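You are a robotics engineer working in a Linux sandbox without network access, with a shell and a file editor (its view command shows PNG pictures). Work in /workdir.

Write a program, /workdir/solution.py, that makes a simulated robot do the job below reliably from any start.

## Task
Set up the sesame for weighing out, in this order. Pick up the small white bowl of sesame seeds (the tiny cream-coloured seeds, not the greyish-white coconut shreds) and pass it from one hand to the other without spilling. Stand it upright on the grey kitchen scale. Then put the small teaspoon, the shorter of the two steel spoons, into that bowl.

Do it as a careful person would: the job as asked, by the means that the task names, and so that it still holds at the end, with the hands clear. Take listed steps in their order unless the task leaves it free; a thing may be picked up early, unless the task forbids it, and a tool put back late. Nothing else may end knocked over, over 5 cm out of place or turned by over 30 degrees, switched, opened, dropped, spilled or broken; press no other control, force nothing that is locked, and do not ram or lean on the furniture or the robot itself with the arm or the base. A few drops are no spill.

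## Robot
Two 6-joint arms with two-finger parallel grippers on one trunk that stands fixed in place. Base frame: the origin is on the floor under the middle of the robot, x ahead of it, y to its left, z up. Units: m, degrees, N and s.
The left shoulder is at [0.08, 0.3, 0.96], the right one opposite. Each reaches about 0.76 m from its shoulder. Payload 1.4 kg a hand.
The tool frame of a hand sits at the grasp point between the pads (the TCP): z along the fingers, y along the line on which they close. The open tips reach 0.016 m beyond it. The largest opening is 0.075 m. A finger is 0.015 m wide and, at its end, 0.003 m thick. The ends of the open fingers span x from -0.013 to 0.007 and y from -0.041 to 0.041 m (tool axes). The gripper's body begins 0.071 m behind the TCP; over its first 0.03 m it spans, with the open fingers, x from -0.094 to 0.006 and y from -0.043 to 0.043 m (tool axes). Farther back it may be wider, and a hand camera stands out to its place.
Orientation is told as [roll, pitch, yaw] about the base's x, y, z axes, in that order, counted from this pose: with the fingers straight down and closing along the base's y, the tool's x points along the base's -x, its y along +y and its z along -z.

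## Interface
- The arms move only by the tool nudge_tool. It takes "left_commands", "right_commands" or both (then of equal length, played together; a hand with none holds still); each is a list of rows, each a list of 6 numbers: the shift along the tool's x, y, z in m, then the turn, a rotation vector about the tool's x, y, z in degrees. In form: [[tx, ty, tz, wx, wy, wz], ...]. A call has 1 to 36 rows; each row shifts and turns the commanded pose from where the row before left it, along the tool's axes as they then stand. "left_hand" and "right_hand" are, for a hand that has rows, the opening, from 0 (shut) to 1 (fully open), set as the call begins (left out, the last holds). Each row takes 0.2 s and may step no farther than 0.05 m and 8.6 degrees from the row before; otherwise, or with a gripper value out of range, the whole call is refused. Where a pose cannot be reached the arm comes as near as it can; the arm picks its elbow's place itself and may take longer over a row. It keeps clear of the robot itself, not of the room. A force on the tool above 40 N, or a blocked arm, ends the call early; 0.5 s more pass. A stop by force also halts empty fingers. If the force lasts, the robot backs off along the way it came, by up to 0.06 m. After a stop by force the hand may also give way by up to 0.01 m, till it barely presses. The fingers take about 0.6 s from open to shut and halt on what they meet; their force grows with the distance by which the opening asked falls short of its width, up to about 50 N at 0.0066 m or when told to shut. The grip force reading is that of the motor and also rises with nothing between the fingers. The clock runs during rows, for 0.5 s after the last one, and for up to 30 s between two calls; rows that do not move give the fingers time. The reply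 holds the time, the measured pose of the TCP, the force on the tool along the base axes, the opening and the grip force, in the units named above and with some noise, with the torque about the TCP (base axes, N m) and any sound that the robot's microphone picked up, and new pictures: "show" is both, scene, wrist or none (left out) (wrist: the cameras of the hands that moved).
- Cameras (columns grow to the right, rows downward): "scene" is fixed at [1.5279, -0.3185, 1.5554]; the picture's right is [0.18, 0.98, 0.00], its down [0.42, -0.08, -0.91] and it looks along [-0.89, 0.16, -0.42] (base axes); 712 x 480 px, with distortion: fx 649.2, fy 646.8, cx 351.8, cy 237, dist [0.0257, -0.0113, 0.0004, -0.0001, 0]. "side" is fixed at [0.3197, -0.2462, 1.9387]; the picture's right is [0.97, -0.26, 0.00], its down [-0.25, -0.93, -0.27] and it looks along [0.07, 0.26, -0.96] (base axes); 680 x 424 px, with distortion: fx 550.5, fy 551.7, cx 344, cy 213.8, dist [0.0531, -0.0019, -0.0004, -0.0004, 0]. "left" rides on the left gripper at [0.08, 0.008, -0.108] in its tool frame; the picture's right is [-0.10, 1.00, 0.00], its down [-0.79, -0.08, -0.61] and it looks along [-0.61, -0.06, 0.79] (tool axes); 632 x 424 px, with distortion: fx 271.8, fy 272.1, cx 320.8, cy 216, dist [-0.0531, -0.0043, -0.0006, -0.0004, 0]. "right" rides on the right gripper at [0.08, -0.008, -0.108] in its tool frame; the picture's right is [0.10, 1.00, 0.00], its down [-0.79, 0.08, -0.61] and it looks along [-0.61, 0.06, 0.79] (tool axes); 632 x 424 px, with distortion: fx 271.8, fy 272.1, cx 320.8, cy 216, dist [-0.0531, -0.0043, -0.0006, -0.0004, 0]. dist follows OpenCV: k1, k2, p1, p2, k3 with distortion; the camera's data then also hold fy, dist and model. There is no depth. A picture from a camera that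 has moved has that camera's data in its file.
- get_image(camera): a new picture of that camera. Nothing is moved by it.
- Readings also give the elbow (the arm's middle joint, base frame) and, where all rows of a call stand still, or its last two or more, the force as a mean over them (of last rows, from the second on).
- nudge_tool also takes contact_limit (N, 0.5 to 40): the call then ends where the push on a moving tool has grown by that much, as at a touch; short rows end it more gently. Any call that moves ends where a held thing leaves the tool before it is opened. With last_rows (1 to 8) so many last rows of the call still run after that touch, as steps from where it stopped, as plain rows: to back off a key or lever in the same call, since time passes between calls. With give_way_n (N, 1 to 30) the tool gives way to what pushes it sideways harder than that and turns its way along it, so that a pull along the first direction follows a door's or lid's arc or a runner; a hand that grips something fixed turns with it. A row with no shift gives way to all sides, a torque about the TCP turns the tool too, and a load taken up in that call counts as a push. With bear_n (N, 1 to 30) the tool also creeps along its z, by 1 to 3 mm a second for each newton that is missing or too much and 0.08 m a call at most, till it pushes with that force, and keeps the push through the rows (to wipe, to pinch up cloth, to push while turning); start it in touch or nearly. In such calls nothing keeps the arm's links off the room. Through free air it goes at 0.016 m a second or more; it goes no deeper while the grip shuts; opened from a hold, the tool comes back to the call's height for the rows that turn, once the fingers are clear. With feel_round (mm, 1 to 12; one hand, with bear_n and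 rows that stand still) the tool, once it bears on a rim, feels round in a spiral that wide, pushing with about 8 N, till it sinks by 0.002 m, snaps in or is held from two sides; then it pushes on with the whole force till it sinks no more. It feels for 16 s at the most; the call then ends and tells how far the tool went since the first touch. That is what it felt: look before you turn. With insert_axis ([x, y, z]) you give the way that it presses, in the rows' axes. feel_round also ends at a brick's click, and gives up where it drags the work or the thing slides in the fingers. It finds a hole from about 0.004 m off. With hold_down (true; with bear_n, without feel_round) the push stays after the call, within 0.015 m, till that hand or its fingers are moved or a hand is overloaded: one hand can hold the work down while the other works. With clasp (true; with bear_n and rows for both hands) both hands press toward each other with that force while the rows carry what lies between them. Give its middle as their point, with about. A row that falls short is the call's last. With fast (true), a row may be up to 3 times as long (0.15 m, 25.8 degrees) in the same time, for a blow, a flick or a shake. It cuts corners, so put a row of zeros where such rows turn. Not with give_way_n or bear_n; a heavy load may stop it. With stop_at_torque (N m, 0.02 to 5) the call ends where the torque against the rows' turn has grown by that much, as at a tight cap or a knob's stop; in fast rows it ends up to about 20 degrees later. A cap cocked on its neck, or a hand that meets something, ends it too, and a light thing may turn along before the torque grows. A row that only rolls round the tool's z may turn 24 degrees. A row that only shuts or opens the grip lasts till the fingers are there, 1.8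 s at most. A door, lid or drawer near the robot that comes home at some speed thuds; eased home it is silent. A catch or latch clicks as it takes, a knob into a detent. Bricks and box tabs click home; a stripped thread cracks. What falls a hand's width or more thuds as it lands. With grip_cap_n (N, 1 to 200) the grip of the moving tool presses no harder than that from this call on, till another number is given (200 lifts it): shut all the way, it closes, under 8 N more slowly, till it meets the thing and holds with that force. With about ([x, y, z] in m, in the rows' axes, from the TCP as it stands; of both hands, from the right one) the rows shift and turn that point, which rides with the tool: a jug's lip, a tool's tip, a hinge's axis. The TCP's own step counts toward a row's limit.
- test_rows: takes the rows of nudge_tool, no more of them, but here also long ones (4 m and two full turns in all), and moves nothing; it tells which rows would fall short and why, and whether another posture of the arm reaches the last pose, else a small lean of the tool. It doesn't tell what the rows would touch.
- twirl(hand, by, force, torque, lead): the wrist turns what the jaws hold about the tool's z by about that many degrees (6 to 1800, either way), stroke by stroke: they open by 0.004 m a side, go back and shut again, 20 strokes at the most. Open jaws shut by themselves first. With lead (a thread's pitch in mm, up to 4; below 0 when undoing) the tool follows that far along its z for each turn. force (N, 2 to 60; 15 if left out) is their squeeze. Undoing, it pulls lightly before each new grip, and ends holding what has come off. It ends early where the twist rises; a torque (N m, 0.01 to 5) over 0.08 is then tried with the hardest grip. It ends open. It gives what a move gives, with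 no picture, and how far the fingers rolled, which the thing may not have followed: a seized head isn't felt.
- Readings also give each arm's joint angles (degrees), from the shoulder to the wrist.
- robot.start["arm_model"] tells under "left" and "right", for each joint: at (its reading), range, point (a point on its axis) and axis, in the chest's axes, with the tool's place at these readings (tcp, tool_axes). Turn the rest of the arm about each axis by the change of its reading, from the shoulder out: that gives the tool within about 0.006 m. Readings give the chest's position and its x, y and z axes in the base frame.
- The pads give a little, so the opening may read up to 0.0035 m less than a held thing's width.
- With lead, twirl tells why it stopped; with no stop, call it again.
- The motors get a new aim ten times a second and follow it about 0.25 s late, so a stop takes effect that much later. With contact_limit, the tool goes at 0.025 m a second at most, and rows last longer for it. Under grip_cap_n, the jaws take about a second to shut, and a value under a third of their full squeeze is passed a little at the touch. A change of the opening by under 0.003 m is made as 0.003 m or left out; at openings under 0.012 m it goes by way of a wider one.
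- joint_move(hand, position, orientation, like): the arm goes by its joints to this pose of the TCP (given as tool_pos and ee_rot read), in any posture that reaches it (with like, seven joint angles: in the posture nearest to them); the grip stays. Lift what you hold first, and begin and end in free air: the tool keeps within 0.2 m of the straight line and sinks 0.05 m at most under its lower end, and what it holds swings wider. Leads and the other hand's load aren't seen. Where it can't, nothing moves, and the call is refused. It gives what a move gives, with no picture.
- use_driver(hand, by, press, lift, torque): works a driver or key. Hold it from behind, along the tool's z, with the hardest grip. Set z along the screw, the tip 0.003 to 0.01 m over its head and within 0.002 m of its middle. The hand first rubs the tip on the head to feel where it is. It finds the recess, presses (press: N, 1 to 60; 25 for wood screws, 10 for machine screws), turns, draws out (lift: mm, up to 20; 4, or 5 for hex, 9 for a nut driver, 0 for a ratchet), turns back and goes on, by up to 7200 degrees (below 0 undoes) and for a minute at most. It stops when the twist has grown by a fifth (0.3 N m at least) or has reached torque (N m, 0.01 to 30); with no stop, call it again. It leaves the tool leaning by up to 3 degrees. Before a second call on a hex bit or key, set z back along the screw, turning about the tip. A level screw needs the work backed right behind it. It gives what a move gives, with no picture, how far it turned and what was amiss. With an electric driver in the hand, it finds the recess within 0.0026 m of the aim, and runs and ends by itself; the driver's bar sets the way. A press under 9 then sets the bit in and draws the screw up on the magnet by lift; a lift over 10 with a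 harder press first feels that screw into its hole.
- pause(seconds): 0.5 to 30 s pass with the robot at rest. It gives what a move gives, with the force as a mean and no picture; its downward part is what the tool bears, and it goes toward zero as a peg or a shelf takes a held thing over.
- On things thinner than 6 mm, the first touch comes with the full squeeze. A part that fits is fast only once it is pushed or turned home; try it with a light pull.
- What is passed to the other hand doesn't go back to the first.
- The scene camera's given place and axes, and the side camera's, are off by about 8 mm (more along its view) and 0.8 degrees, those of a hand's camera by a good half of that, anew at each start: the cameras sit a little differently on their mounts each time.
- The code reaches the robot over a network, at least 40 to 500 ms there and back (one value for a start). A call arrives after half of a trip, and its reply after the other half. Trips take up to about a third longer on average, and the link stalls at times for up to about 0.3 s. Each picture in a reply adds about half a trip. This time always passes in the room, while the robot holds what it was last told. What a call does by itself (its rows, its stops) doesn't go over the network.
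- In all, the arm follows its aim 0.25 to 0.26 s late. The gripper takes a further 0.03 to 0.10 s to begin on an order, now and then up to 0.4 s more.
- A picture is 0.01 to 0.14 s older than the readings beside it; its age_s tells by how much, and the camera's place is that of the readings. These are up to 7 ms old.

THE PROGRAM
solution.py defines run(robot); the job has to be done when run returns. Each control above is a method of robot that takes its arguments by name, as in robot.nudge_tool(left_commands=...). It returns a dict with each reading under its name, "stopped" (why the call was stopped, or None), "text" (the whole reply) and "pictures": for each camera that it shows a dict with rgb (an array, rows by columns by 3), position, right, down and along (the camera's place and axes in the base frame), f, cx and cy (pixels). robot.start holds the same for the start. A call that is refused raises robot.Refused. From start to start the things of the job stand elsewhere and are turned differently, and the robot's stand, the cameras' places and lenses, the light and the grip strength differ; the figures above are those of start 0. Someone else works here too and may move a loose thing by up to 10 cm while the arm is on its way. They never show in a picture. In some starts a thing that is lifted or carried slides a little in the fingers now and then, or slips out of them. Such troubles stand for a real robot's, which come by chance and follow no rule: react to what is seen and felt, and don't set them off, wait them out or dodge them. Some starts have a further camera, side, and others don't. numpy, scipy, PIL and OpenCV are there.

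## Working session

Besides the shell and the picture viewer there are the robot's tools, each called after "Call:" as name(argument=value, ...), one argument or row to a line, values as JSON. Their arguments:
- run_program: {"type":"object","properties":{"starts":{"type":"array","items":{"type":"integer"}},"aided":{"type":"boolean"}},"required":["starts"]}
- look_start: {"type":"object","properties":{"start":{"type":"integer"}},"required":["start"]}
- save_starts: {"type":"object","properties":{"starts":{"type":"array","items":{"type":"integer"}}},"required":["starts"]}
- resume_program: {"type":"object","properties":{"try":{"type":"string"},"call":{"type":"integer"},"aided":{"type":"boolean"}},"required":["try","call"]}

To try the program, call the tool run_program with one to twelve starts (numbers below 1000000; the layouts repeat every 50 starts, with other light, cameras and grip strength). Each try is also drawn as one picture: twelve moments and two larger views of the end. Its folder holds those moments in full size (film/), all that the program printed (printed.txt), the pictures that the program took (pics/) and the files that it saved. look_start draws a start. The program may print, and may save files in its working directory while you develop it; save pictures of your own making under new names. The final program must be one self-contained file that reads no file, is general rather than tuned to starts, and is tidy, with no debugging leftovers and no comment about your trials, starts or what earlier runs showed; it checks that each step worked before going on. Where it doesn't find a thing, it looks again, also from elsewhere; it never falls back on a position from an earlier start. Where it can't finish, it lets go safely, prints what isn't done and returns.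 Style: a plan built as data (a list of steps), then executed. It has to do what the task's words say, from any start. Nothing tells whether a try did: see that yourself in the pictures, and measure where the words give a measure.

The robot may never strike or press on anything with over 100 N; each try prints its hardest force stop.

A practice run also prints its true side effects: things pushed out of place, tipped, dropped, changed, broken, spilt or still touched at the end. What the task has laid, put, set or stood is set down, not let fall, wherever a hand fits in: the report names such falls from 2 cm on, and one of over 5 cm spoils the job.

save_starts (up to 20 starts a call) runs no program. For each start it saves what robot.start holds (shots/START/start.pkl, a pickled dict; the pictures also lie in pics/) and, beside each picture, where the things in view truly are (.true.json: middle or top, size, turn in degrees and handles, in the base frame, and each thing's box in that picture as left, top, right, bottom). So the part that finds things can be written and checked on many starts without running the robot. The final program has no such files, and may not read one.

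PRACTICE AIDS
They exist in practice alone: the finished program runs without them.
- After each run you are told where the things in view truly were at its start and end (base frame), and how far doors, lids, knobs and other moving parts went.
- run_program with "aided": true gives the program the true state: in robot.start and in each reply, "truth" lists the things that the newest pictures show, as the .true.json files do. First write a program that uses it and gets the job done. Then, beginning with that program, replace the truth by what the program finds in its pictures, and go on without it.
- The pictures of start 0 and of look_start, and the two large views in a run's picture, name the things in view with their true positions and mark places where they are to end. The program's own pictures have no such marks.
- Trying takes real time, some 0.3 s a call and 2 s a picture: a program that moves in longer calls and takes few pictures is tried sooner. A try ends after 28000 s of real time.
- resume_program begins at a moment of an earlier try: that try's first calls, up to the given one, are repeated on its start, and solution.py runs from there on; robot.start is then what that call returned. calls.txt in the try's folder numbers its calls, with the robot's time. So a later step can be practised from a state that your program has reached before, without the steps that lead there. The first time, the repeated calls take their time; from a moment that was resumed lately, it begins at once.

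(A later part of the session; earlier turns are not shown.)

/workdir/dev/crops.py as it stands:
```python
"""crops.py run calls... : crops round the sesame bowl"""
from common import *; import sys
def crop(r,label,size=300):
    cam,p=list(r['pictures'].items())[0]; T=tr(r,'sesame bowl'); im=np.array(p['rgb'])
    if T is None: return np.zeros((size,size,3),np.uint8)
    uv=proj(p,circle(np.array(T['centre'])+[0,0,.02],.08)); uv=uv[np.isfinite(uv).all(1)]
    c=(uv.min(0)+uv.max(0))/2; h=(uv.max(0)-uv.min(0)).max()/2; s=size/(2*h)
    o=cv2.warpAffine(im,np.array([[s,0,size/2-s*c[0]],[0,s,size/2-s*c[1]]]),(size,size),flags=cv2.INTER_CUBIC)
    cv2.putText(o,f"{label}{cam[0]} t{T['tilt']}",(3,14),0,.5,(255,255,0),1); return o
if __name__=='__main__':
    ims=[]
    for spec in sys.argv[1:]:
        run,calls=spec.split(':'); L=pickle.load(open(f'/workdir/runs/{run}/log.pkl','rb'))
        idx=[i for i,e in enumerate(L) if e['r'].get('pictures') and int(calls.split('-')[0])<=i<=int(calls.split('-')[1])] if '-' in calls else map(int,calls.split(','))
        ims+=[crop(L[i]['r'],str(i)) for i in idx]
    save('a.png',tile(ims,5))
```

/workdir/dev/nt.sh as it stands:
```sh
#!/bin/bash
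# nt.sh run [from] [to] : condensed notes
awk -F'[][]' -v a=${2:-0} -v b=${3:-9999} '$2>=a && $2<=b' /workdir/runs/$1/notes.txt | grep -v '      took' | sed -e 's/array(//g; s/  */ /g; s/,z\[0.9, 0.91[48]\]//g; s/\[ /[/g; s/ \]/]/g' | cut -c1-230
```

Call:
run_program(
  starts=[68,69,70,71,72,73,74,75,76,77,78,79],
  aided=true,
)

```text
start 68: the program ran to its end; ended at 304 s after 112 calls; force stops 0; side effects: none; picture: runs/019_start68/film.png
truly, at the start (base frame, m): sesame bowl middle [0.687, 0.014, 0.925], turned -90.0 degrees; kitchen scale middle [0.502, -0.202, 0.909], turned 148.0 degrees; teaspoon middle [0.431, 0.117, 0.907], turned -168.0 degrees; kitchen scale tare button middle [0.501, -0.1, 0.919], slid to -0.0 (shut 0.0, open 0.002); walnut piece middle [0.654, 0.136, 0.93], turned -79.0 degrees; walnut piece middle [0.674, 0.154, 0.929], turned -87.0 degrees; walnut piece middle [0.682, 0.169, 0.932], turned -64.0 degrees; right island unit drawer middle [0.602, -0.55, 0.779], slid to 0.0 (shut 0.0, open 0.475); walnut half middle [0.664, 0.119, 0.93], turned -99.0 degrees; walnut half middle [0.677, 0.133, 0.933], turned -91.0 degrees; walnut piece middle [0.693, 0.156, 0.927], turned -65.0 degrees; walnut piece middle [0.672, 0.099, 0.927], turned -66.0 degrees; walnut bowl middle [0.694, 0.129, 0.925], turned -90.0 degrees; walnut piece middle [0.708, 0.155, 0.927], turned -91.0 degrees; walnut half middle [0.687, 0.11, 0.932], turned -99.0 degrees; walnut piece middle [0.712, 0.165, 0.928], turned -44.0 degrees
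truly, at the end (base frame, m): sesame bowl middle [0.5, -0.201, 0.943], turned -157.0 degrees; kitchen scale middle [0.502, -0.202, 0.909], turned 148.0 degrees; teaspoon middle [0.525, -0.229, 0.966], turned 145.0 degrees; kitchen scale tare button middle [0.501, -0.1, 0.919], slid to -0.0 (shut 0.0, open 0.002); walnut piece middle [0.654, 0.136, 0.93], turned -79.0 degrees; walnut piece middle [0.682, 0.169, 0.932], turned -64.0 degrees; walnut piece middle [0.674, 0.154, 0.929], turned -87.0 degrees; walnut half middle [0.677, 0.133, 0.933], turned -91.0 degrees; walnut half middle [0.664, 0.119, 0.93], turned -99.0 degrees; walnut piece middle [0.693, 0.156, 0.927], turned -65.0 degrees; walnut piece middle [0.712, 0.165, 0.928], turned -44.0 degrees; walnut piece middle [0.708, 0.155, 0.927], turned -91.0 degrees; hob one zone key middle [0.684, -0.6, 0.906], slid to -0.0 (shut 0.0, open 0.002); walnut bowl middle [0.694, 0.129, 0.925], turned -90.0 degrees; walnut piece middle [0.699, 0.132, 0.929], turned -97.0 degrees; right island unit drawer middle [0.602, -0.55, 0.779], slid to 0.0 (shut 0.0, open 0.475)
truly, parts that move: kitchen scale tare button slides from 0 (shut) to 2 (open) mm: -0 at the start, -0 to -0 on the way, -0 at the end; right island unit drawer slides from 0 (shut) to 475 (open) mm: 0 at the start, 0 to 0 on the way, 0 at the end; hob plus key slides from 0 (shut) to 2 (open) mm: -0 at the start, -0 to -0 on the way, -0 at the end; hob one zone key slides from 0 (shut) to 2 (open) mm: -0 at the start, -0 to -0 on the way, -0 at the end; hob power key slides from 0 (shut) to 2 (open) mm: -0 at the start, -0 to -0 on the way, -0 at the end; hob minus key slides from 0 (shut) to 2 (open) mm: -0 at the start, -0 to -0 on the way, -0 at the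 end
Could not pick up the teaspoon: the teaspoon has moved.
Done: the sesame bowl stands on the scale with the teaspoon in it.

start 69: the program ran to its end; ended at 292 s after 113 calls; force stops 0; side effects: none; picture: runs/019_start69/film.png
truly, at the start (base frame, m): sesame bowl middle [0.687, 0.014, 0.925], turned -90.0 degrees; kitchen scale middle [0.477, -0.218, 0.909], turned -59.0 degrees; teaspoon middle [0.432, 0.126, 0.907], turned -163.0 degrees; kitchen scale tare button middle [0.432, -0.31, 0.919], slid to -0.0 (shut 0.0, open 0.002); walnut piece middle [0.654, 0.136, 0.93], turned -79.0 degrees; walnut piece middle [0.66, 0.137, 0.926], turned -87.0 degrees; walnut piece middle [0.674, 0.154, 0.929], turned -87.0 degrees; walnut piece middle [0.682, 0.169, 0.932], turned -64.0 degrees; right island unit drawer middle [0.602, -0.55, 0.779], slid to 0.0 (shut 0.0, open 0.475); walnut half middle [0.664, 0.119, 0.93], turned -99.0 degrees; walnut piece middle [0.682, 0.145, 0.918], turned 143.0 degrees; walnut half middle [0.677, 0.133, 0.933], turned -91.0 degrees; hob power key middle [0.684, -0.46, 0.906], slid to -0.0 (shut 0.0, open 0.002); walnut piece middle [0.693, 0.156, 0.927], turned -65.0 degrees; walnut piece middle [0.672, 0.099, 0.927], turned -66.0 degrees; walnut bowl middle [0.694, 0.129, 0.925], turned -90.0 degrees
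truly, at the end (base frame, m): sesame bowl middle [0.476, -0.215, 0.943], turned -151.0 degrees; kitchen scale middle [0.477, -0.218, 0.909], turned -59.0 degrees; teaspoon middle [0.507, -0.196, 0.966], turned -159.0 degrees; kitchen scale tare button middle [0.432, -0.31, 0.919], slid to -0.0 (shut 0.0, open 0.002); hob power key middle [0.684, -0.46, 0.906], slid to -0.0 (shut 0.0, open 0.002); hob minus key middle [0.684, -0.5, 0.906], slid to -0.0 (shut 0.0, open 0.002); hob plus key middle [0.684, -0.54, 0.906], slid to -0.0 (shut 0.0, open 0.002); walnut piece middle [0.654, 0.136, 0.93], turned -79.0 degrees; walnut piece middle [0.682, 0.169, 0.932], turned -64.0 degrees; walnut piece middle [0.674, 0.154, 0.929], turned -87.0 degrees; walnut piece middle [0.66, 0.137, 0.926], turned -87.0 degrees; walnut half middle [0.677, 0.133, 0.933], turned -91.0 degrees; walnut half middle [0.664, 0.119, 0.93], turned -99.0 degrees; hob one zone key middle [0.684, -0.6, 0.906], slid to -0.0 (shut 0.0, open 0.002); walnut piece middle [0.693, 0.156, 0.927], turned -65.0 degrees; right island unit drawer middle [0.602, -0.55, 0.779], slid to 0.0 (shut 0.0, open 0.475)
truly, parts that move: kitchen scale tare button slides from 0 (shut) to 2 (open) mm: -0 at the start, -0 to -0 on the way, -0 at the end; right island unit drawer slides from 0 (shut) to 475 (open) mm: 0 at the start, 0 to 0 on the way, 0 at the end; hob power key slides from 0 (shut) to 2 (open) mm: -0 at the start, -0 to -0 on the way, -0 at the end; hob minus key slides from 0 (shut) to 2 (open) mm: -0 at the start, -0 to -0 on the way, -0 at the end; hob plus key slides from 0 (shut) to 2 (open) mm: -0 at the start, -0 to -0 on the way, -0 at the end; hob one zone key slides from 0 (shut) to 2 (open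) mm: -0 at the start, -0 to -0 on the way, -0 at the end; hob two zone key slides from 0 (shut) to 2 (open) mm: -0 at the start, -0 to -0 on the way, -0 at the end
Done: the sesame bowl stands on the scale with the teaspoon in it.

start 70: the program ran to its end; ended at 312 s after 119 calls; force stops 0; side effects: none; picture: runs/019_start70/film.png
truly, at the start (base frame, m): sesame bowl middle [0.637, 0.064, 0.925], turned -90.0 degrees; kitchen scale middle [0.46, -0.164, 0.909], turned -115.0 degrees; teaspoon middle [0.526, 0.113, 0.907], turned 65.0 degrees; kitchen scale tare button middle [0.359, -0.178, 0.919], slid to -0.0 (shut 0.0, open 0.002); walnut piece middle [0.604, 0.186, 0.93], turned -79.0 degrees; walnut piece middle [0.624, 0.204, 0.929], turned -87.0 degrees; walnut half middle [0.614, 0.169, 0.93], turned -99.0 degrees; walnut piece middle [0.632, 0.219, 0.932], turned -64.0 degrees; walnut half middle [0.627, 0.183, 0.933], turned -91.0 degrees; walnut piece middle [0.642, 0.216, 0.925], turned -88.0 degrees; walnut piece middle [0.643, 0.206, 0.927], turned -65.0 degrees; walnut piece middle [0.622, 0.149, 0.927], turned -66.0 degrees; walnut half middle [0.637, 0.16, 0.932], turned -99.0 degrees; walnut bowl middle [0.644, 0.179, 0.925], turned -90.0 degrees; walnut piece middle [0.649, 0.182, 0.929], turned -97.0 degrees; walnut piece middle [0.632, 0.144, 0.926], turned -89.0 degrees
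truly, at the end (base frame, m): sesame bowl middle [0.472, -0.261, 0.943], turned -108.0 degrees; kitchen scale middle [0.474, -0.263, 0.909], turned -110.0 degrees; teaspoon middle [0.438, -0.294, 0.966], turned 45.0 degrees; kitchen scale tare button middle [0.374, -0.285, 0.919], slid to -0.0 (shut 0.0, open 0.002); hob power key middle [0.634, -0.41, 0.906], slid to -0.0 (shut 0.0, open 0.002); hob minus key middle [0.634, -0.45, 0.906], slid to -0.0 (shut 0.0, open 0.002); walnut piece middle [0.604, 0.186, 0.93], turned -78.0 degrees; hob plus key middle [0.634, -0.49, 0.906], slid to -0.0 (shut 0.0, open 0.002); walnut piece middle [0.632, 0.219, 0.932], turned -63.0 degrees; walnut piece middle [0.624, 0.204, 0.929], turned -87.0 degrees; walnut half middle [0.627, 0.183, 0.933], turned -90.0 degrees; walnut half middle [0.614, 0.169, 0.93], turned -99.0 degrees; walnut piece middle [0.642, 0.216, 0.925], turned -88.0 degrees; walnut piece middle [0.643, 0.206, 0.927], turned -65.0 degrees; hob one zone key middle [0.634, -0.55, 0.906], slid to -0.0 (shut 0.0, open 0.002); walnut piece middle [0.662, 0.215, 0.928], turned -43.0 degrees
truly, parts that move: kitchen scale tare button slides from 0 (shut) to 2 (open) mm: -0 at the start, -0 to -0 on the way, -0 at the end; hob power key slides from 0 (shut) to 2 (open) mm: -0 at the start, -0 to -0 on the way, -0 at the end; hob minus key slides from 0 (shut) to 2 (open) mm: -0 at the start, -0 to -0 on the way, -0 at the end; hob plus key slides from 0 (shut) to 2 (open) mm: -0 at the start, -0 to -0 on the way, -0 at the end; hob one zone key slides from 0 (shut) to 2 (open) mm: -0 at the start, -0 to -0 on the way, -0 at the end; hob two zone key slides from 0 (shut) to 2 (open) mm: -0 at the start, -0 to -0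 on the way, -0 at the end; hob three zone key slides from 0 (shut) to 2 (open) mm: -0 at the start, -0 to -0 on the way, -0 at the end; hob four zone key slides from 0 (shut) to 2 (open) mm: -0 at the start, -0 to -0 on the way, -0 at the end
Done: the sesame bowl stands on the scale with the teaspoon in it.

start 71: the program ran to its end; ended at 270 s after 109 calls; force stops 0; side effects: none; picture: runs/019_start71/film.png
truly, at the start (base frame, m): sesame bowl middle [0.687, -0.036, 0.925], turned -90.0 degrees; kitchen scale middle [0.514, -0.042, 0.909], turned 0.0 degrees; teaspoon middle [0.505, 0.143, 0.907], turned -46.0 degrees; kitchen scale tare button middle [0.57, -0.128, 0.919], slid to -0.0 (shut 0.0, open 0.002); walnut piece middle [0.654, 0.086, 0.93], turned -79.0 degrees; walnut piece middle [0.674, 0.104, 0.929], turned -87.0 degrees; walnut piece middle [0.682, 0.119, 0.932], turned -64.0 degrees; walnut half middle [0.67, 0.086, 0.922], turned 44.0 degrees; walnut half middle [0.664, 0.069, 0.93], turned -99.0 degrees; walnut piece middle [0.682, 0.095, 0.918], turned 143.0 degrees; walnut piece middle [0.692, 0.116, 0.925], turned -88.0 degrees; walnut half middle [0.677, 0.083, 0.933], turned -91.0 degrees; hob power key middle [0.684, -0.51, 0.906], slid to -0.0 (shut 0.0, open 0.002); top left island unit drawer middle [0.602, 0.6, 0.779], slid to 0.0 (shut 0.0, open 0.475); walnut piece middle [0.693, 0.106, 0.927], turned -65.0 degrees; right island unit drawer middle [0.602, -0.6, 0.779], slid to 0.0 (shut 0.0, open 0.475)
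truly, at the end (base frame, m): sesame bowl middle [0.513, -0.043, 0.943], turned -53.0 degrees; kitchen scale middle [0.514, -0.042, 0.909], turned 0.0 degrees; teaspoon middle [0.523, -0.001, 0.966], turned -104.0 degrees; kitchen scale tare button middle [0.57, -0.128, 0.919], slid to -0.0 (shut 0.0, open 0.002); hob power key middle [0.684, -0.51, 0.906], slid to -0.0 (shut 0.0, open 0.002); hob minus key middle [0.684, -0.55, 0.906], slid to -0.0 (shut 0.0, open 0.002); hob plus key middle [0.684, -0.59, 0.906], slid to -0.0 (shut 0.0, open 0.002); walnut piece middle [0.682, 0.119, 0.932], turned -64.0 degrees; walnut piece middle [0.654, 0.086, 0.93], turned -79.0 degrees; walnut piece middle [0.674, 0.104, 0.929], turned -87.0 degrees
truly, parts that move: kitchen scale tare button slides from 0 (shut) to 2 (open) mm: -0 at the start, -0 to -0 on the way, -0 at the end; hob power key slides from 0 (shut) to 2 (open) mm: -0 at the start, -0 to -0 on the way, -0 at the end; top left island unit drawer slides from 0 (shut) to 475 (open) mm: 0 at the start, 0 to 0 on the way, 0 at the end; right island unit drawer slides from 0 (shut) to 475 (open) mm: 0 at the start, 0 to 0 on the way, 0 at the end; hob minus key slides from 0 (shut) to 2 (open) mm: -0 at the start, -0 to -0 on the way, -0 at the end; hob plus key slides from 0 (shut) to 2 (open) mm: -0 at the start, -0 to -0 on the way, -0 at the end
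Done: the sesame bowl stands on the scale with the teaspoon in it.

start 72: the program ran to its end; ended at 412 s after 158 calls; force stops 0; side effects: none; picture: runs/019_start72/film.png
truly, at the start (base frame, m): sesame bowl middle [0.687, 0.014, 0.925], turned -90.0 degrees; kitchen scale middle [0.49, -0.242, 0.909], turned 70.0 degrees; teaspoon middle [0.549, 0.105, 0.907], turned -79.0 degrees; kitchen scale tare button middle [0.59, -0.22, 0.919], slid to -0.0 (shut 0.0, open 0.002); walnut piece middle [0.654, 0.136, 0.93], turned -79.0 degrees; walnut piece middle [0.674, 0.154, 0.929], turned -87.0 degrees; right island unit drawer middle [0.602, -0.55, 0.779], slid to 0.0 (shut 0.0, open 0.475); walnut piece middle [0.682, 0.169, 0.932], turned -64.0 degrees; walnut half middle [0.664, 0.119, 0.93], turned -99.0 degrees; walnut half middle [0.677, 0.133, 0.933], turned -91.0 degrees; hob power key middle [0.684, -0.46, 0.906], slid to -0.0 (shut 0.0, open 0.002); walnut piece middle [0.692, 0.166, 0.925], turned -88.0 degrees; walnut piece middle [0.693, 0.156, 0.927], turned -65.0 degrees; walnut piece middle [0.672, 0.099, 0.927], turned -66.0 degrees; walnut bowl middle [0.694, 0.129, 0.925], turned -90.0 degrees; hob minus key middle [0.684, -0.5, 0.906], slid to -0.0 (shut 0.0, open 0.002)
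truly, at the end (base frame, m): sesame bowl middle [0.492, -0.244, 0.943], turned -162.0 degrees; kitchen scale middle [0.49, -0.242, 0.909], turned 70.0 degrees; teaspoon middle [0.471, -0.216, 0.966], turned -74.0 degrees; kitchen scale tare button middle [0.59, -0.22, 0.919], slid to -0.0 (shut 0.0, open 0.002); hob power key middle [0.684, -0.46, 0.906], slid to -0.0 (shut 0.0, open 0.002); hob minus key middle [0.684, -0.5, 0.906], slid to -0.0 (shut 0.0, open 0.002); hob plus key middle [0.684, -0.54, 0.906], slid to -0.0 (shut 0.0, open 0.002); walnut piece middle [0.654, 0.136, 0.93], turned -79.0 degrees; walnut piece middle [0.682, 0.169, 0.932], turned -64.0 degrees; walnut piece middle [0.674, 0.154, 0.929], turned -87.0 degrees; walnut piece middle [0.692, 0.166, 0.925], turned -88.0 degrees; right island unit drawer middle [0.602, -0.55, 0.779], slid to 0.0 (shut 0.0, open 0.475); walnut half middle [0.677, 0.133, 0.933], turned -91.0 degrees; walnut half middle [0.664, 0.119, 0.93], turned -99.0 degrees; walnut piece middle [0.693, 0.156, 0.927], turned -65.0 degrees
truly, parts that move: kitchen scale tare button slides from 0 (shut) to 2 (open) mm: -0 at the start, -0 to -0 on the way, -0 at the end; right island unit drawer slides from 0 (shut) to 475 (open) mm: 0 at the start, 0 to 0 on the way, 0 at the end; hob power key slides from 0 (shut) to 2 (open) mm: -0 at the start, -0 to -0 on the way, -0 at the end; hob minus key slides from 0 (shut) to 2 (open) mm: -0 at the start, -0 to -0 on the way, -0 at the end; hob plus key slides from 0 (shut) to 2 (open) mm: -0 at the start, -0 to -0 on the way, -0 at the end; hob one zone key slides from 0 (shut) to 2 (open) mm: -0 at the start, -0 to -0 on the way, -0 at the end
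Could not put the teaspoon into the bowl: the bowl is out of this hand's reach.
Could not pick up the teaspoon: the spoon is not where it was.
Done: the sesame bowl stands on the scale with the teaspoon in it.

start 73: the program ran to its end; ended at 286 s after 117 calls; force stops 0; side effects: none; picture: runs/019_start73/film.png
truly, at the start (base frame, m): sesame bowl middle [0.637, 0.164, 0.925], turned -90.0 degrees; kitchen scale middle [0.446, -0.067, 0.909], turned 128.0 degrees; teaspoon middle [0.336, 0.166, 0.907], turned -121.0 degrees; walnut piece middle [0.604, 0.286, 0.93], turned -79.0 degrees; walnut half middle [0.614, 0.269, 0.93], turned -99.0 degrees; walnut piece middle [0.624, 0.304, 0.929], turned -87.0 degrees; walnut half middle [0.627, 0.283, 0.933], turned -91.0 degrees; walnut piece middle [0.622, 0.249, 0.927], turned -66.0 degrees; kitchen scale tare button middle [0.481, 0.029, 0.919], slid to -0.0 (shut 0.0, open 0.002); walnut piece middle [0.632, 0.319, 0.932], turned -64.0 degrees; walnut half middle [0.637, 0.26, 0.932], turned -99.0 degrees; walnut piece middle [0.632, 0.244, 0.926], turned -89.0 degrees; walnut piece middle [0.643, 0.306, 0.927], turned -65.0 degrees; walnut bowl middle [0.644, 0.279, 0.925], turned -90.0 degrees; walnut piece middle [0.642, 0.244, 0.929], turned -79.0 degrees; walnut piece middle [0.649, 0.282, 0.929], turned -97.0 degrees
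truly, at the end (base frame, m): sesame bowl middle [0.445, -0.068, 0.943], turned -159.0 degrees; kitchen scale middle [0.446, -0.067, 0.909], turned 128.0 degrees; teaspoon middle [0.474, -0.081, 0.966], turned 151.0 degrees; walnut piece middle [0.604, 0.286, 0.93], turned -79.0 degrees; walnut piece middle [0.624, 0.304, 0.929], turned -87.0 degrees; walnut half middle [0.614, 0.269, 0.93], turned -99.0 degrees; walnut piece middle [0.632, 0.319, 0.932], turned -64.0 degrees; walnut half middle [0.627, 0.283, 0.933], turned -91.0 degrees; walnut piece middle [0.643, 0.306, 0.927], turned -65.0 degrees; walnut piece middle [0.622, 0.249, 0.927], turned -66.0 degrees; hob plus key middle [0.634, -0.39, 0.906], slid to -0.0 (shut 0.0, open 0.002); hob minus key middle [0.634, -0.35, 0.906], slid to -0.0 (shut 0.0, open 0.002); walnut half middle [0.637, 0.26, 0.932], turned -99.0 degrees; hob one zone key middle [0.634, -0.45, 0.906], slid to -0.0 (shut 0.0, open 0.002); walnut bowl middle [0.644, 0.279, 0.925], turned -90.0 degrees; hob power key middle [0.634, -0.31, 0.906], slid to -0.0 (shut 0.0, open 0.002)
truly, parts that move: kitchen scale tare button slides from 0 (shut) to 2 (open) mm: -0 at the start, -0 to -0 on the way, -0 at the end; hob plus key slides from 0 (shut) to 2 (open) mm: -0 at the start, -0 to -0 on the way, -0 at the end; hob minus key slides from 0 (shut) to 2 (open) mm: -0 at the start, -0 to -0 on the way, -0 at the end; hob one zone key slides from 0 (shut) to 2 (open) mm: -0 at the start, -0 to -0 on the way, -0 at the end; hob power key slides from 0 (shut) to 2 (open) mm: -0 at the start, -0 to -0 on the way, -0 at the end; right island unit drawer slides from 0 (shut) to 475 (open) mm: 0 at the start, 0 to 0 on the way, 0 at the end
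Done: the sesame bowl stands on the scale with the teaspoon in it.

start 74: the program ran to its end; ended at 305 s after 120 calls; force stops 0; side effects: none; picture: runs/019_start74/film.png
truly, at the start (base frame, m): sesame bowl middle [0.687, 0.014, 0.925], turned -90.0 degrees; kitchen scale middle [0.454, -0.13, 0.909], turned 11.0 degrees; teaspoon middle [0.502, 0.119, 0.907], turned 10.0 degrees; kitchen scale tare button middle [0.524, -0.204, 0.919], slid to -0.0 (shut 0.0, open 0.002); walnut piece middle [0.654, 0.136, 0.93], turned -79.0 degrees; walnut piece middle [0.66, 0.137, 0.926], turned -87.0 degrees; walnut piece middle [0.674, 0.154, 0.929], turned -87.0 degrees; walnut half middle [0.67, 0.136, 0.922], turned 44.0 degrees; walnut piece middle [0.682, 0.169, 0.932], turned -64.0 degrees; walnut half middle [0.664, 0.119, 0.93], turned -99.0 degrees; right island unit drawer middle [0.602, -0.55, 0.779], slid to 0.0 (shut 0.0, open 0.475); walnut piece middle [0.682, 0.145, 0.918], turned 143.0 degrees; walnut half middle [0.677, 0.133, 0.933], turned -91.0 degrees; walnut piece middle [0.692, 0.166, 0.925], turned -88.0 degrees; walnut piece middle [0.693, 0.156, 0.927], turned -65.0 degrees; hob power key middle [0.684, -0.46, 0.906], slid to -0.0 (shut 0.0, open 0.002)
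truly, at the end (base frame, m): sesame bowl middle [0.454, -0.127, 0.943], turned -142.0 degrees; kitchen scale middle [0.454, -0.13, 0.909], turned 11.0 degrees; teaspoon middle [0.417, -0.144, 0.966], turned 27.0 degrees; kitchen scale tare button middle [0.524, -0.204, 0.919], slid to -0.0 (shut 0.0, open 0.002); hob power key middle [0.684, -0.46, 0.906], slid to -0.0 (shut 0.0, open 0.002); hob minus key middle [0.684, -0.5, 0.906], slid to -0.0 (shut 0.0, open 0.002); walnut piece middle [0.654, 0.136, 0.93], turned -79.0 degrees; walnut piece middle [0.682, 0.169, 0.932], turned -64.0 degrees; walnut piece middle [0.674, 0.154, 0.929], turned -87.0 degrees; walnut piece middle [0.66, 0.137, 0.926], turned -87.0 degrees; hob plus key middle [0.684, -0.54, 0.906], slid to -0.0 (shut 0.0, open 0.002); walnut piece middle [0.692, 0.166, 0.925], turned -88.0 degrees; walnut half middle [0.67, 0.136, 0.922], turned 44.0 degrees; walnut half middle [0.677, 0.133, 0.933], turned -91.0 degrees; walnut half middle [0.664, 0.119, 0.93], turned -99.0 degrees; walnut piece middle [0.693, 0.156, 0.927], turned -65.0 degrees
truly, parts that move: kitchen scale tare button slides from 0 (shut) to 2 (open) mm: -0 at the start, -0 to -0 on the way, -0 at the end; right island unit drawer slides from 0 (shut) to 475 (open) mm: 0 at the start, 0 to 0 on the way, 0 at the end; hob power key slides from 0 (shut) to 2 (open) mm: -0 at the start, -0 to -0 on the way, -0 at the end; hob minus key slides from 0 (shut) to 2 (open) mm: -0 at the start, -0 to -0 on the way, -0 at the end; hob plus key slides from 0 (shut) to 2 (open) mm: -0 at the start, -0 to -0 on the way, -0 at the end
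Done: the sesame bowl stands on the scale with the teaspoon in it.

start 75: the program ran to its end; ended at 349 s after 126 calls; force stops 0; side effects: spilled 14 ml or g; something was spilt; picture: runs/019_start75/film.png
truly, at the start (base frame, m): sesame bowl middle [0.687, 0.064, 0.925], turned -90.0 degrees; kitchen scale middle [0.43, -0.143, 0.909], turned 89.0 degrees; teaspoon middle [0.458, 0.018, 0.907], turned 156.0 degrees; kitchen scale tare button middle [0.517, -0.089, 0.919], slid to -0.0 (shut 0.0, open 0.002); walnut piece middle [0.654, 0.186, 0.93], turned -79.0 degrees; right island unit drawer middle [0.602, -0.5, 0.779], slid to 0.0 (shut 0.0, open 0.475); walnut piece middle [0.674, 0.204, 0.929], turned -87.0 degrees; walnut half middle [0.664, 0.169, 0.93], turned -99.0 degrees; walnut piece middle [0.682, 0.219, 0.932], turned -64.0 degrees; walnut half middle [0.677, 0.183, 0.933], turned -91.0 degrees; walnut piece middle [0.672, 0.149, 0.927], turned -66.0 degrees; walnut piece middle [0.692, 0.216, 0.925], turned -88.0 degrees; walnut piece middle [0.693, 0.206, 0.927], turned -65.0 degrees; hob minus key middle [0.684, -0.45, 0.906], slid to -0.0 (shut 0.0, open 0.002); walnut bowl middle [0.694, 0.179, 0.925], turned -90.0 degrees; walnut half middle [0.687, 0.16, 0.932], turned -99.0 degrees
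truly, at the end (base frame, m): sesame bowl middle [0.431, -0.144, 0.943], turned -142.0 degrees; kitchen scale middle [0.43, -0.143, 0.909], turned 89.0 degrees; teaspoon middle [0.457, -0.168, 0.966], turned 147.0 degrees; hob power key middle [0.684, -0.41, 0.906], slid to -0.0 (shut 0.0, open 0.002); hob minus key middle [0.684, -0.45, 0.906], slid to -0.0 (shut 0.0, open 0.002); kitchen scale tare button middle [0.517, -0.089, 0.919], slid to -0.0 (shut 0.0, open 0.002); walnut piece middle [0.654, 0.186, 0.93], turned -79.0 degrees; hob plus key middle [0.684, -0.49, 0.906], slid to -0.0 (shut 0.0, open 0.002); walnut piece middle [0.674, 0.204, 0.929], turned -87.0 degrees; walnut piece middle [0.682, 0.219, 0.932], turned -64.0 degrees; walnut half middle [0.664, 0.169, 0.93], turned -99.0 degrees; walnut half middle [0.677, 0.183, 0.933], turned -91.0 degrees; walnut piece middle [0.692, 0.216, 0.925], turned -88.0 degrees; walnut piece middle [0.693, 0.206, 0.927], turned -65.0 degrees; hob one zone key middle [0.684, -0.55, 0.906], slid to -0.0 (shut 0.0, open 0.002); walnut piece middle [0.712, 0.215, 0.928], turned -44.0 degrees
truly, parts that move: kitchen scale tare button slides from 0 (shut) to 2 (open) mm: -0 at the start, -0 to -0 on the way, -0 at the end; right island unit drawer slides from 0 (shut) to 475 (open) mm: 0 at the start, 0 to 0 on the way, 0 at the end; hob minus key slides from 0 (shut) to 2 (open) mm: -0 at the start, -0 to -0 on the way, -0 at the end; hob plus key slides from 0 (shut) to 2 (open) mm: -0 at the start, -0 to -0 on the way, -0 at the end; hob one zone key slides from 0 (shut) to 2 (open) mm: -0 at the start, -0 to -0 on the way, -0 at the end; hob power key slides from 0 (shut) to 2 (open) mm: -0 at the start, -0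 to -0 on the way, -0 at the end
STOPPED 89 stopped in row 8 (left hand): the held thing left the tool; the commanded pose is now the measured one
Could not pick up the teaspoon: the left arm was stopped: stopped in row 8 (left hand): the held thing left the tool; the commanded pose is now the measured one.
STOPPED 115 stopped in row 2 (left hand): the held thing left the tool; the commanded pose is now the measured one
Could not put the teaspoon into the bowl: the left arm was stopped: stopped in row 2 (left hand): the held thing left the tool; the commanded pose is now the measured one.
Done: the sesame bowl stands on the scale with the teaspoon in it.

start 76: the program ran to its end; ended at 345 s after 121 calls; force stops 0; side effects: none; picture: runs/019_start76/film.png
truly, at the start (base frame, m): sesame bowl middle [0.687, 0.064, 0.925], turned -90.0 degrees; kitchen scale middle [0.44, -0.104, 0.909], turned 80.0 degrees; teaspoon middle [0.521, 0.123, 0.907], turned -93.0 degrees; kitchen scale tare button middle [0.535, -0.065, 0.919], slid to -0.0 (shut 0.0, open 0.002); walnut piece middle [0.654, 0.186, 0.93], turned -79.0 degrees; right island unit drawer middle [0.602, -0.5, 0.779], slid to 0.0 (shut 0.0, open 0.475); walnut piece middle [0.674, 0.204, 0.929], turned -87.0 degrees; walnut half middle [0.664, 0.169, 0.93], turned -99.0 degrees; walnut piece middle [0.682, 0.219, 0.932], turned -64.0 degrees; walnut half middle [0.677, 0.183, 0.933], turned -91.0 degrees; walnut piece middle [0.672, 0.149, 0.927], turned -66.0 degrees; walnut piece middle [0.692, 0.216, 0.925], turned -88.0 degrees; walnut piece middle [0.693, 0.206, 0.927], turned -65.0 degrees; walnut bowl middle [0.694, 0.179, 0.925], turned -90.0 degrees; walnut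 half middle [0.687, 0.16, 0.932], turned -99.0 degrees; hob minus key middle [0.684, -0.45, 0.906], slid to -0.0 (shut 0.0, open 0.002)
truly, at the end (base frame, m): sesame bowl middle [0.435, -0.103, 0.943], turned -135.0 degrees; kitchen scale middle [0.44, -0.104, 0.909], turned 80.0 degrees; teaspoon middle [0.463, -0.077, 0.966], turned -150.0 degrees; walnut piece middle [0.654, 0.186, 0.93], turned -79.0 degrees; walnut piece middle [0.674, 0.204, 0.929], turned -87.0 degrees; walnut piece middle [0.682, 0.219, 0.932], turned -63.0 degrees; hob power key middle [0.684, -0.41, 0.906], slid to -0.0 (shut 0.0, open 0.002); hob minus key middle [0.684, -0.45, 0.906], slid to -0.0 (shut 0.0, open 0.002); walnut half middle [0.664, 0.169, 0.93], turned -99.0 degrees; walnut half middle [0.677, 0.183, 0.933], turned -91.0 degrees; hob plus key middle [0.684, -0.49, 0.906], slid to -0.0 (shut 0.0, open 0.002); walnut piece middle [0.692, 0.216, 0.925], turned -88.0 degrees; walnut piece middle [0.693, 0.206, 0.927], turned -65.0 degrees; walnut piece middle [0.712, 0.215, 0.928], turned -44.0 degrees; walnut piece middle [0.708, 0.205, 0.927], turned -91.0 degrees; walnut piece middle [0.672, 0.149, 0.927], turned -66.0 degrees
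truly, parts that move: kitchen scale tare button slides from 0 (shut) to 2 (open) mm: -0 at the start, -0 to -0 on the way, -0 at the end; right island unit drawer slides from 0 (shut) to 475 (open) mm: 0 at the start, 0 to 0 on the way, 0 at the end; hob minus key slides from 0 (shut) to 2 (open) mm: -0 at the start, -0 to -0 on the way, -0 at the end; hob plus key slides from 0 (shut) to 2 (open) mm: -0 at the start, -0 to -0 on the way, -0 at the end; hob one zone key slides from 0 (shut) to 2 (open) mm: -0 at the start, -0 to -0 on the way, -0 at the end; hob power key slides from 0 (shut) to 2 (open) mm: -0 at the start, -0 to -0 on the way, -0 at the end; hob two zone key slides from 0 (shut) to 2 (open) mm: -0 at the start, -0 to -0 on the way, -0 at the end
Could not pick up the teaspoon: the spoon is not where it was.
Done: the sesame bowl stands on the scale with the teaspoon in it.

start 77: the program ran to its end; ended at 280 s after 115 calls; force stops 0; side effects: none; picture: runs/019_start77/film.png
truly, at the start (base frame, m): sesame bowl middle [0.687, 0.014, 0.925], turned -90.0 degrees; kitchen scale middle [0.478, -0.179, 0.909], turned -2.0 degrees; teaspoon middle [0.491, 0.124, 0.907], turned -126.0 degrees; kitchen scale tare button middle [0.53, -0.267, 0.919], slid to -0.0 (shut 0.0, open 0.002); walnut piece middle [0.654, 0.136, 0.93], turned -79.0 degrees; walnut piece middle [0.674, 0.154, 0.929], turned -87.0 degrees; right island unit drawer middle [0.602, -0.55, 0.779], slid to 0.0 (shut 0.0, open 0.475); walnut piece middle [0.682, 0.169, 0.932], turned -64.0 degrees; walnut half middle [0.664, 0.119, 0.93], turned -99.0 degrees; walnut half middle [0.677, 0.133, 0.933], turned -91.0 degrees; hob power key middle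 [0.684, -0.46, 0.906], slid to -0.0 (shut 0.0, open 0.002); walnut piece middle [0.692, 0.166, 0.925], turned -88.0 degrees; walnut piece middle [0.693, 0.156, 0.927], turned -65.0 degrees; walnut piece middle [0.672, 0.099, 0.927], turned -66.0 degrees; walnut bowl middle [0.694, 0.129, 0.925], turned -90.0 degrees; hob minus key middle [0.684, -0.5, 0.906], slid to -0.0 (shut 0.0, open 0.002)
truly, at the end (base frame, m): sesame bowl middle [0.479, -0.18, 0.943], turned -143.0 degrees; kitchen scale middle [0.478, -0.179, 0.909], turned -2.0 degrees; teaspoon middle [0.51, -0.178, 0.966], turned 172.0 degrees; kitchen scale tare button middle [0.53, -0.267, 0.919], slid to -0.0 (shut 0.0, open 0.002); hob power key middle [0.684, -0.46, 0.906], slid to -0.0 (shut 0.0, open 0.002); hob minus key middle [0.684, -0.5, 0.906], slid to -0.0 (shut 0.0, open 0.002); hob plus key middle [0.684, -0.54, 0.906], slid to -0.0 (shut 0.0, open 0.002); walnut piece middle [0.654, 0.136, 0.93], turned -79.0 degrees; walnut piece middle [0.682, 0.169, 0.932], turned -64.0 degrees; walnut piece middle [0.674, 0.154, 0.929], turned -87.0 degrees; hob one zone key middle [0.684, -0.6, 0.906], slid to -0.0 (shut 0.0, open 0.002); walnut piece middle [0.692, 0.166, 0.925], turned -88.0 degrees; right island unit drawer middle [0.602, -0.55, 0.779], slid to 0.0 (shut 0.0, open 0.475); walnut half middle [0.677, 0.133, 0.933], turned -91.0 degrees; walnut half middle [0.664, 0.119, 0.93], turned -99.0 degrees; walnut piece middle [0.693, 0.156, 0.927], turned -65.0 degrees
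truly, parts that move: kitchen scale tare button slides from 0 (shut) to 2 (open) mm: -0 at the start, -0 to -0 on the way, -0 at the end; right island unit drawer slides from 0 (shut) to 475 (open) mm: 0 at the start, 0 to 0 on the way, 0 at the end; hob power key slides from 0 (shut) to 2 (open) mm: -0 at the start, -0 to -0 on the way, -0 at the end; hob minus key slides from 0 (shut) to 2 (open) mm: -0 at the start, -0 to -0 on the way, -0 at the end; hob plus key slides from 0 (shut) to 2 (open) mm: -0 at the start, -0 to -0 on the way, -0 at the end; hob one zone key slides from 0 (shut) to 2 (open) mm: -0 at the start, -0 to -0 on the way, -0 at the end
Done: the sesame bowl stands on the scale with the teaspoon in it.

start 78: the program ran to its end; ended at 277 s after 120 calls; force stops 0; side effects: none; picture: runs/019_start78/film.png
truly, at the start (base frame, m): sesame bowl middle [0.687, 0.014, 0.925], turned -90.0 degrees; kitchen scale middle [0.484, -0.171, 0.909], turned -4.0 degrees; teaspoon middle [0.439, 0.049, 0.907], turned 115.0 degrees; kitchen scale tare button middle [0.533, -0.261, 0.919], slid to -0.0 (shut 0.0, open 0.002); walnut piece middle [0.654, 0.136, 0.93], turned -79.0 degrees; walnut piece middle [0.674, 0.154, 0.929], turned -87.0 degrees; walnut half middle [0.67, 0.136, 0.922], turned 44.0 degrees; right island unit drawer middle [0.602, -0.55, 0.779], slid to 0.0 (shut 0.0, open 0.475); walnut piece middle [0.682, 0.169, 0.932], turned -64.0 degrees; walnut half middle [0.664, 0.119, 0.93], turned -99.0 degrees; walnut piece middle [0.682, 0.145, 0.918], turned 143.0 degrees; walnut half middle [0.677, 0.133, 0.933], turned -91.0 degrees; walnut half middle [0.681, 0.133, 0.911], turned -97.0 degrees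; hob power key middle [0.684, -0.46, 0.906], slid to -0.0 (shut 0.0, open 0.002); walnut piece middle [0.692, 0.166, 0.925], turned -88.0 degrees; walnut piece middle [0.693, 0.156, 0.927], turned -65.0 degrees
truly, at the end (base frame, m): sesame bowl middle [0.48, -0.17, 0.943], turned -150.0 degrees; kitchen scale middle [0.484, -0.171, 0.909], turned -4.0 degrees; teaspoon middle [0.473, -0.197, 0.966], turned 78.0 degrees; kitchen scale tare button middle [0.533, -0.261, 0.919], slid to -0.0 (shut 0.0, open 0.002); hob power key middle [0.684, -0.46, 0.906], slid to -0.0 (shut 0.0, open 0.002); hob minus key middle [0.684, -0.5, 0.906], slid to -0.0 (shut 0.0, open 0.002); hob plus key middle [0.684, -0.54, 0.906], slid to -0.0 (shut 0.0, open 0.002); walnut piece middle [0.654, 0.136, 0.93], turned -79.0 degrees; walnut piece middle [0.682, 0.169, 0.932], turned -64.0 degrees; walnut piece middle [0.674, 0.154, 0.929], turned -87.0 degrees; right island unit drawer middle [0.602, -0.55, 0.779], slid to 0.0 (shut 0.0, open 0.475); walnut piece middle [0.692, 0.166, 0.925], turned -88.0 degrees; walnut half middle [0.67, 0.136, 0.922], turned 44.0 degrees; walnut half middle [0.677, 0.133, 0.933], turned -91.0 degrees; walnut half middle [0.664, 0.119, 0.93], turned -99.0 degrees; walnut piece middle [0.693, 0.156, 0.927], turned -65.0 degrees
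truly, parts that move: kitchen scale tare button slides from 0 (shut) to 2 (open) mm: -0 at the start, -0 to -0 on the way, -0 at the end; right island unit drawer slides from 0 (shut) to 475 (open) mm: 0 at the start, 0 to 0 on the way, 0 at the end; hob power key slides from 0 (shut) to 2 (open) mm: -0 at the start, -0 to -0 on the way, -0 at the end; hob minus key slides from 0 (shut) to 2 (open) mm: -0 at the start, -0 to -0 on the way, -0 at the end; hob plus key slides from 0 (shut) to 2 (open) mm: -0 at the start, -0 to -0 on the way, -0 at the end; hob one zone key slides from 0 (shut) to 2 (open) mm: -0 at the start, -0 to -0 on the way, -0 at the end
Done: the sesame bowl stands on the scale with the teaspoon in it.

start 79: the program ran to its end; ended at 292 s after 108 calls; force stops 0; side effects: none; picture: runs/019_start79/film.png
truly, at the start (base frame, m): sesame bowl middle [0.687, 0.064, 0.925], turned -90.0 degrees; kitchen scale middle [0.474, -0.143, 0.909], turned -27.0 degrees; teaspoon middle [0.495, 0.218, 0.907], turned -60.0 degrees; kitchen scale tare button middle [0.483, -0.245, 0.919], slid to -0.0 (shut 0.0, open 0.002); walnut piece middle [0.654, 0.186, 0.93], turned -79.0 degrees; right island unit drawer middle [0.602, -0.5, 0.779], slid to 0.0 (shut 0.0, open 0.475); walnut piece middle [0.66, 0.187, 0.926], turned -87.0 degrees; walnut piece middle [0.674, 0.204, 0.929], turned -87.0 degrees; walnut half middle [0.664, 0.169, 0.93], turned -99.0 degrees; walnut half middle [0.67, 0.186, 0.922], turned 44.0 degrees; walnut piece middle [0.682, 0.219, 0.932], turned -64.0 degrees; walnut half middle [0.677, 0.183, 0.933], turned -91.0 degrees; walnut piece middle [0.682, 0.195, 0.918], turned 143.0 degrees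; hob power key middle [0.684, -0.41, 0.906], slid to -0.0 (shut 0.0, open 0.002); walnut piece middle [0.672, 0.149, 0.927], turned -66.0 degrees; walnut piece middle [0.692, 0.216, 0.925], turned -88.0 degrees
truly, at the end (base frame, m): sesame bowl middle [0.472, -0.145, 0.943], turned -126.0 degrees; kitchen scale middle [0.474, -0.143, 0.909], turned -27.0 degrees; teaspoon middle [0.489, -0.103, 0.966], turned -117.0 degrees; kitchen scale tare button middle [0.483, -0.245, 0.919], slid to -0.0 (shut 0.0, open 0.002); walnut piece middle [0.654, 0.186, 0.93], turned -79.0 degrees; walnut piece middle [0.674, 0.204, 0.929], turned -87.0 degrees; walnut piece middle [0.66, 0.187, 0.926], turned -87.0 degrees; walnut piece middle [0.682, 0.219, 0.932], turned -64.0 degrees; hob power key middle [0.684, -0.41, 0.906], slid to -0.0 (shut 0.0, open 0.002); hob minus key middle [0.684, -0.45, 0.906], slid to -0.0 (shut 0.0, open 0.002); walnut half middle [0.664, 0.169, 0.93], turned -99.0 degrees; walnut half middle [0.67, 0.186, 0.922], turned 44.0 degrees; walnut half middle [0.677, 0.183, 0.933], turned -91.0 degrees; walnut piece middle [0.692, 0.216, 0.925], turned -88.0 degrees; walnut piece middle [0.693, 0.206, 0.927], turned -65.0 degrees; hob plus key middle [0.684, -0.49, 0.906], slid to -0.0 (shut 0.0, open 0.002)
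truly, parts that move: kitchen scale tare button slides from 0 (shut) to 2 (open) mm: -0 at the start, -0 to -0 on the way, -0 at the end; right island unit drawer slides from 0 (shut) to 475 (open) mm: 0 at the start, 0 to 0 on the way, 0 at the end; hob power key slides from 0 (shut) to 2 (open) mm: -0 at the start, -0 to -0 on the way, -0 at the end; hob minus key slides from 0 (shut) to 2 (open) mm: -0 at the start, -0 to -0 on the way, -0 at the end; hob plus key slides from 0 (shut) to 2 (open) mm: -0 at the start, -0 to -0 on the way, -0 at the end; hob one zone key slides from 0 (shut) to 2 (open) mm: -0 at the start, -0 to -0 on the way, -0 at the end; hob two zone key slides from 0 (shut) to 2 (open) mm: -0 at the start, -0 to -0 on the way, -0 at the end
Done: the sesame bowl stands on the scale with the teaspoon in it.
```

```bash
cd /workdir/dev; ./nt.sh 019_start75 80 126 | sed -e 's/scale=[^ ]* [^ ]* [^ ]*//; s/bowl=\[[^t]*t/bowl t/' | cut -c1-200; python crops.py 019_start75:76-126
```

```text
[80] travel r p=[0.3704 -0.3822 1.1136] q=[-15 0 75 76 90 0] F=[1.0, 0.1, -1.2] o=0.0276
[81] travel l p=[0.4334 0.0254 0.969] q=[37 25 79 47 97 13] F=[2.3, -2.7, 0.9] o=0.0744
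[83] look left True drift [0.2 -0.6 -1.2] [0.2 0.1 -0.3] bowl t0,z[0.918, 0.967]  teaspoon=[0.458, 0.018, 0.907],y156.0,t0
[83] note spoon ([0.4545, 0.0176, 0.9]), 155)
[83] see_spoon 0.71
[84] glide l p=[0.4714 0.0098 0.9375] q=[36 35 71 45 95 9] F=[-5.3, 2.4, -1.1] o=0.02 err=[1.8 -1. -0.4] [-0.1 -0.1 0.4]
[86] look left True drift [0.8 -0.7 -0.4] [0.2 0.1 -0.2] bowl t0,z[0.918, 0.967]  teaspoon=[0.458, 0.018, 0.907],y156.0,t0
[87] glide l p=[0.4723 0.0092 0.9181] q=[36 35 74 41 95 10] F=[0.7, -1.5, 2.9] o=0.02 err=[0.9 -0.5 -1.] [-0.2 -0.3 0.]
[87] settle l p=[0.4723 0.0092 0.9181] q=[36 35 74 41 95 10] F=[0.7, -1.5, 2.9] o=0.02 err=[0.9 -0.5 -1.] [-0.2 -0.3 0.]
[88] grip 0.0 l p=[0.4724 0.0093 0.9181] q=[36 35 75 41 95 10] F=[-0.9, 0.4, 1.2] o=0.0072
[89] STOPPED stopped in row 8 (left hand): the held thing left the tool; the commanded pose is now the measured one
[89] RAISED Trouble('the left arm was stopped: stopped in row 8 (left hand): the held thing left the tool; the commanded pose is now the measured one') 
[92] grip 0.02 l p=[0.4723 0.0093 0.9683] q=[36 35 63 52 95 10] F=[-1.3, 0.6, 0.2] o=0.02
[93] grip 0.0276 r p=[0.3701 -0.3826 1.1145] q=[-15 0 75 76 90 0] F=[-0.9, 0.1, -0.1] o=0.0276
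[93] ===== find the teaspoon t 254.8
[94] travel l p=[0.3679 0.3819 1.1123] q=[-15 0 75 76 90 0] F=[1.0, -0.8, -0.2] o=0.02
[95] travel l p=[0.3528 0.0146 1.2231] q=[28 15 46 77 63 62] F=[3.9, -0.3, 4.8] o=0.0752
[97] look left True drift [0.2 1.7 -2.] [0.4 -0.1 0.1] bowl t0,z[0.918, 0.967]  teaspoon=[0.465, 0.019, 0.907],y155.0,t18,z[0.895, 0.92]
[97] note spoon ([0.4513, 0.0235, 0.9]), 154)
[97] ===== pick up the teaspoon t 267.5
[98] travel l p=[0.4342 0.0326 0.9693] q=[36 24 80 46 95 9] F=[0.2, 1.2, 1.1] o=0.0752
[100] look left True drift [1.6 1.3 -0.4] [0.2 0.1 0.1] bowl t0,z[0.918, 0.967]  teaspoon=[0.465, 0.019, 0.907],y156.0,t18,z[0.895, 0.919]
[100] note spoon ([0.4544, 0.0235, 0.9]), 155)
[100] see_spoon 0.65
[101] glide l p=[0.4727 0.0156 0.9376] q=[36 34 72 45 95 9] F=[-7.0, 4.0, -1.8] o=0.02 err=[0.4 -1. -0.6] [-0.5 -0.2 0.4]
[103] look left True drift [0.4 -0.7 -0.4] [0.1 0.2 -0.3] bowl t0,z[0.918, 0.967]  teaspoon=[0.466, 0.02, 0.907],y156.0,t18,z[0.896, 0.919]
[104] glide l p=[0.473 0.0152 0.9179] q=[36 34 76 40 95 9] F=[0.9, -1.1, 2.7] o=0.02 err=[0.1 -0.6 -0.8] [-0.1 0. -0.]
[104] settle l p=[0.473 0.0152 0.9179] q=[36 34 76 40 95 9] F=[0.9, -1.1, 2.7] o=0.02 err=[0.1 -0.6 -0.8] [-0.1 0. -0.]
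[105] grip 0.0 l p=[0.4733 0.0153 0.9179] q=[35 34 76 40 95 9] F=[-1.9, 1.1, 1.0] o=0.0064
[107] ===== put the teaspoon into the bowl t 291.1
[108] travel l p=[0.4601 -0.1668 1.0362] q=[52 40 55 28 103 8] F=[4.4, -5.9, 2.0] o=0.0064
[110] look left True drift [1.7 2.3 -5.3] [0.8 0.1 -0.2] bowl t0,z[0.918, 0.967]  teaspoon=[0.46, -0.161, 1.013],y145.0,t34,z[0.97, 1.056]
[111] travel r p=[0.3381 -0.2791 1.0087] q=[-10 -1 102 69 74 35] F=[2.9, -1.3, 1.9] o=0.0752
[113] look right True drift [2.3 -0.7 1.3] [0.6 -0.3 -0.2] bowl t0,z[0.918, 0.967]  teaspoon=[0.459, -0.161, 1.013],y145.0,t35,z[0.97, 1.056]
[113] see_bowl True 0.91 [0.4256 -0.1409 0.9665] tilt [0. 0.]
[114] glide l p=[0.4613 -0.169 0.9973] q=[52 39 65 18 103 8] F=[4.2, -5.8, 1.9] o=0.0064 err=[0.5 0.1 3.2] [-0.2 -0.5 -0.]
[114] settle l p=[0.4613 -0.169 0.9973] q=[52 39 65 18 103 8] F=[4.2, -5.8, 1.9] o=0.0064 err=[0.5 0.1 1.2] [-0.2 -0.5 -0.]
[115] STOPPED stopped in row 2 (left hand): the held thing left the tool; the commanded pose is now the measured one
[115] glide TROUBLE the left arm was stopped: stopped in row 2 (left hand): the held thing left the tool; the commanded pose is now the measured one
[115] RAISED Trouble('the left arm was stopped: stopped in row 2 (left hand): the held thing left the tool; the commanded pose is now the measured one') 
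[118] grip 0.02 l p=[0.4614 -0.1688 0.9964] q=[52 39 65 18 103 8] F=[-0.7, 1.6, -0.4] o=0.02
[119] ===== check the result and clear the hands t 318.6
[120] travel l p=[0.369 0.3812 1.1141] q=[-15 0 75 76 90 0] F=[3.8, -0.2, 3.1] o=0.02
[121] travel r p=[0.3756 -0.3833 1.1076] q=[-15 2 74 76 90 0] F=[-0.8, 1.5, -1.0] o=0.0752
[122] travel l p=[0.3219 -0.1689 1.1782] q=[60 23 52 52 102 83] F=[-1.1, 3.9, -4.2] o=0.0752
[124] look left True drift [0.9 1.8 -5.2] [0.8 -0.2 -0.2] bowl t0,z[0.918, 0.967]  teaspoon=[0.457, -0.168, 0.966],y147.0,t70,z[0.934, 0.998]
[124] note scale ([0.424, -0.141, 0.918]), 90)
[124] see_bowl True 0.86 [0.425 -0.1421 0.9665] tilt [0. 0.]
[124] spoon_in_bowl 0.89
[125] travel l p=[0.3684 0.3807 1.1137] q=[-15 0 75 76 90 0] F=[3.1, -0.5, 2.1] o=0.0752
```

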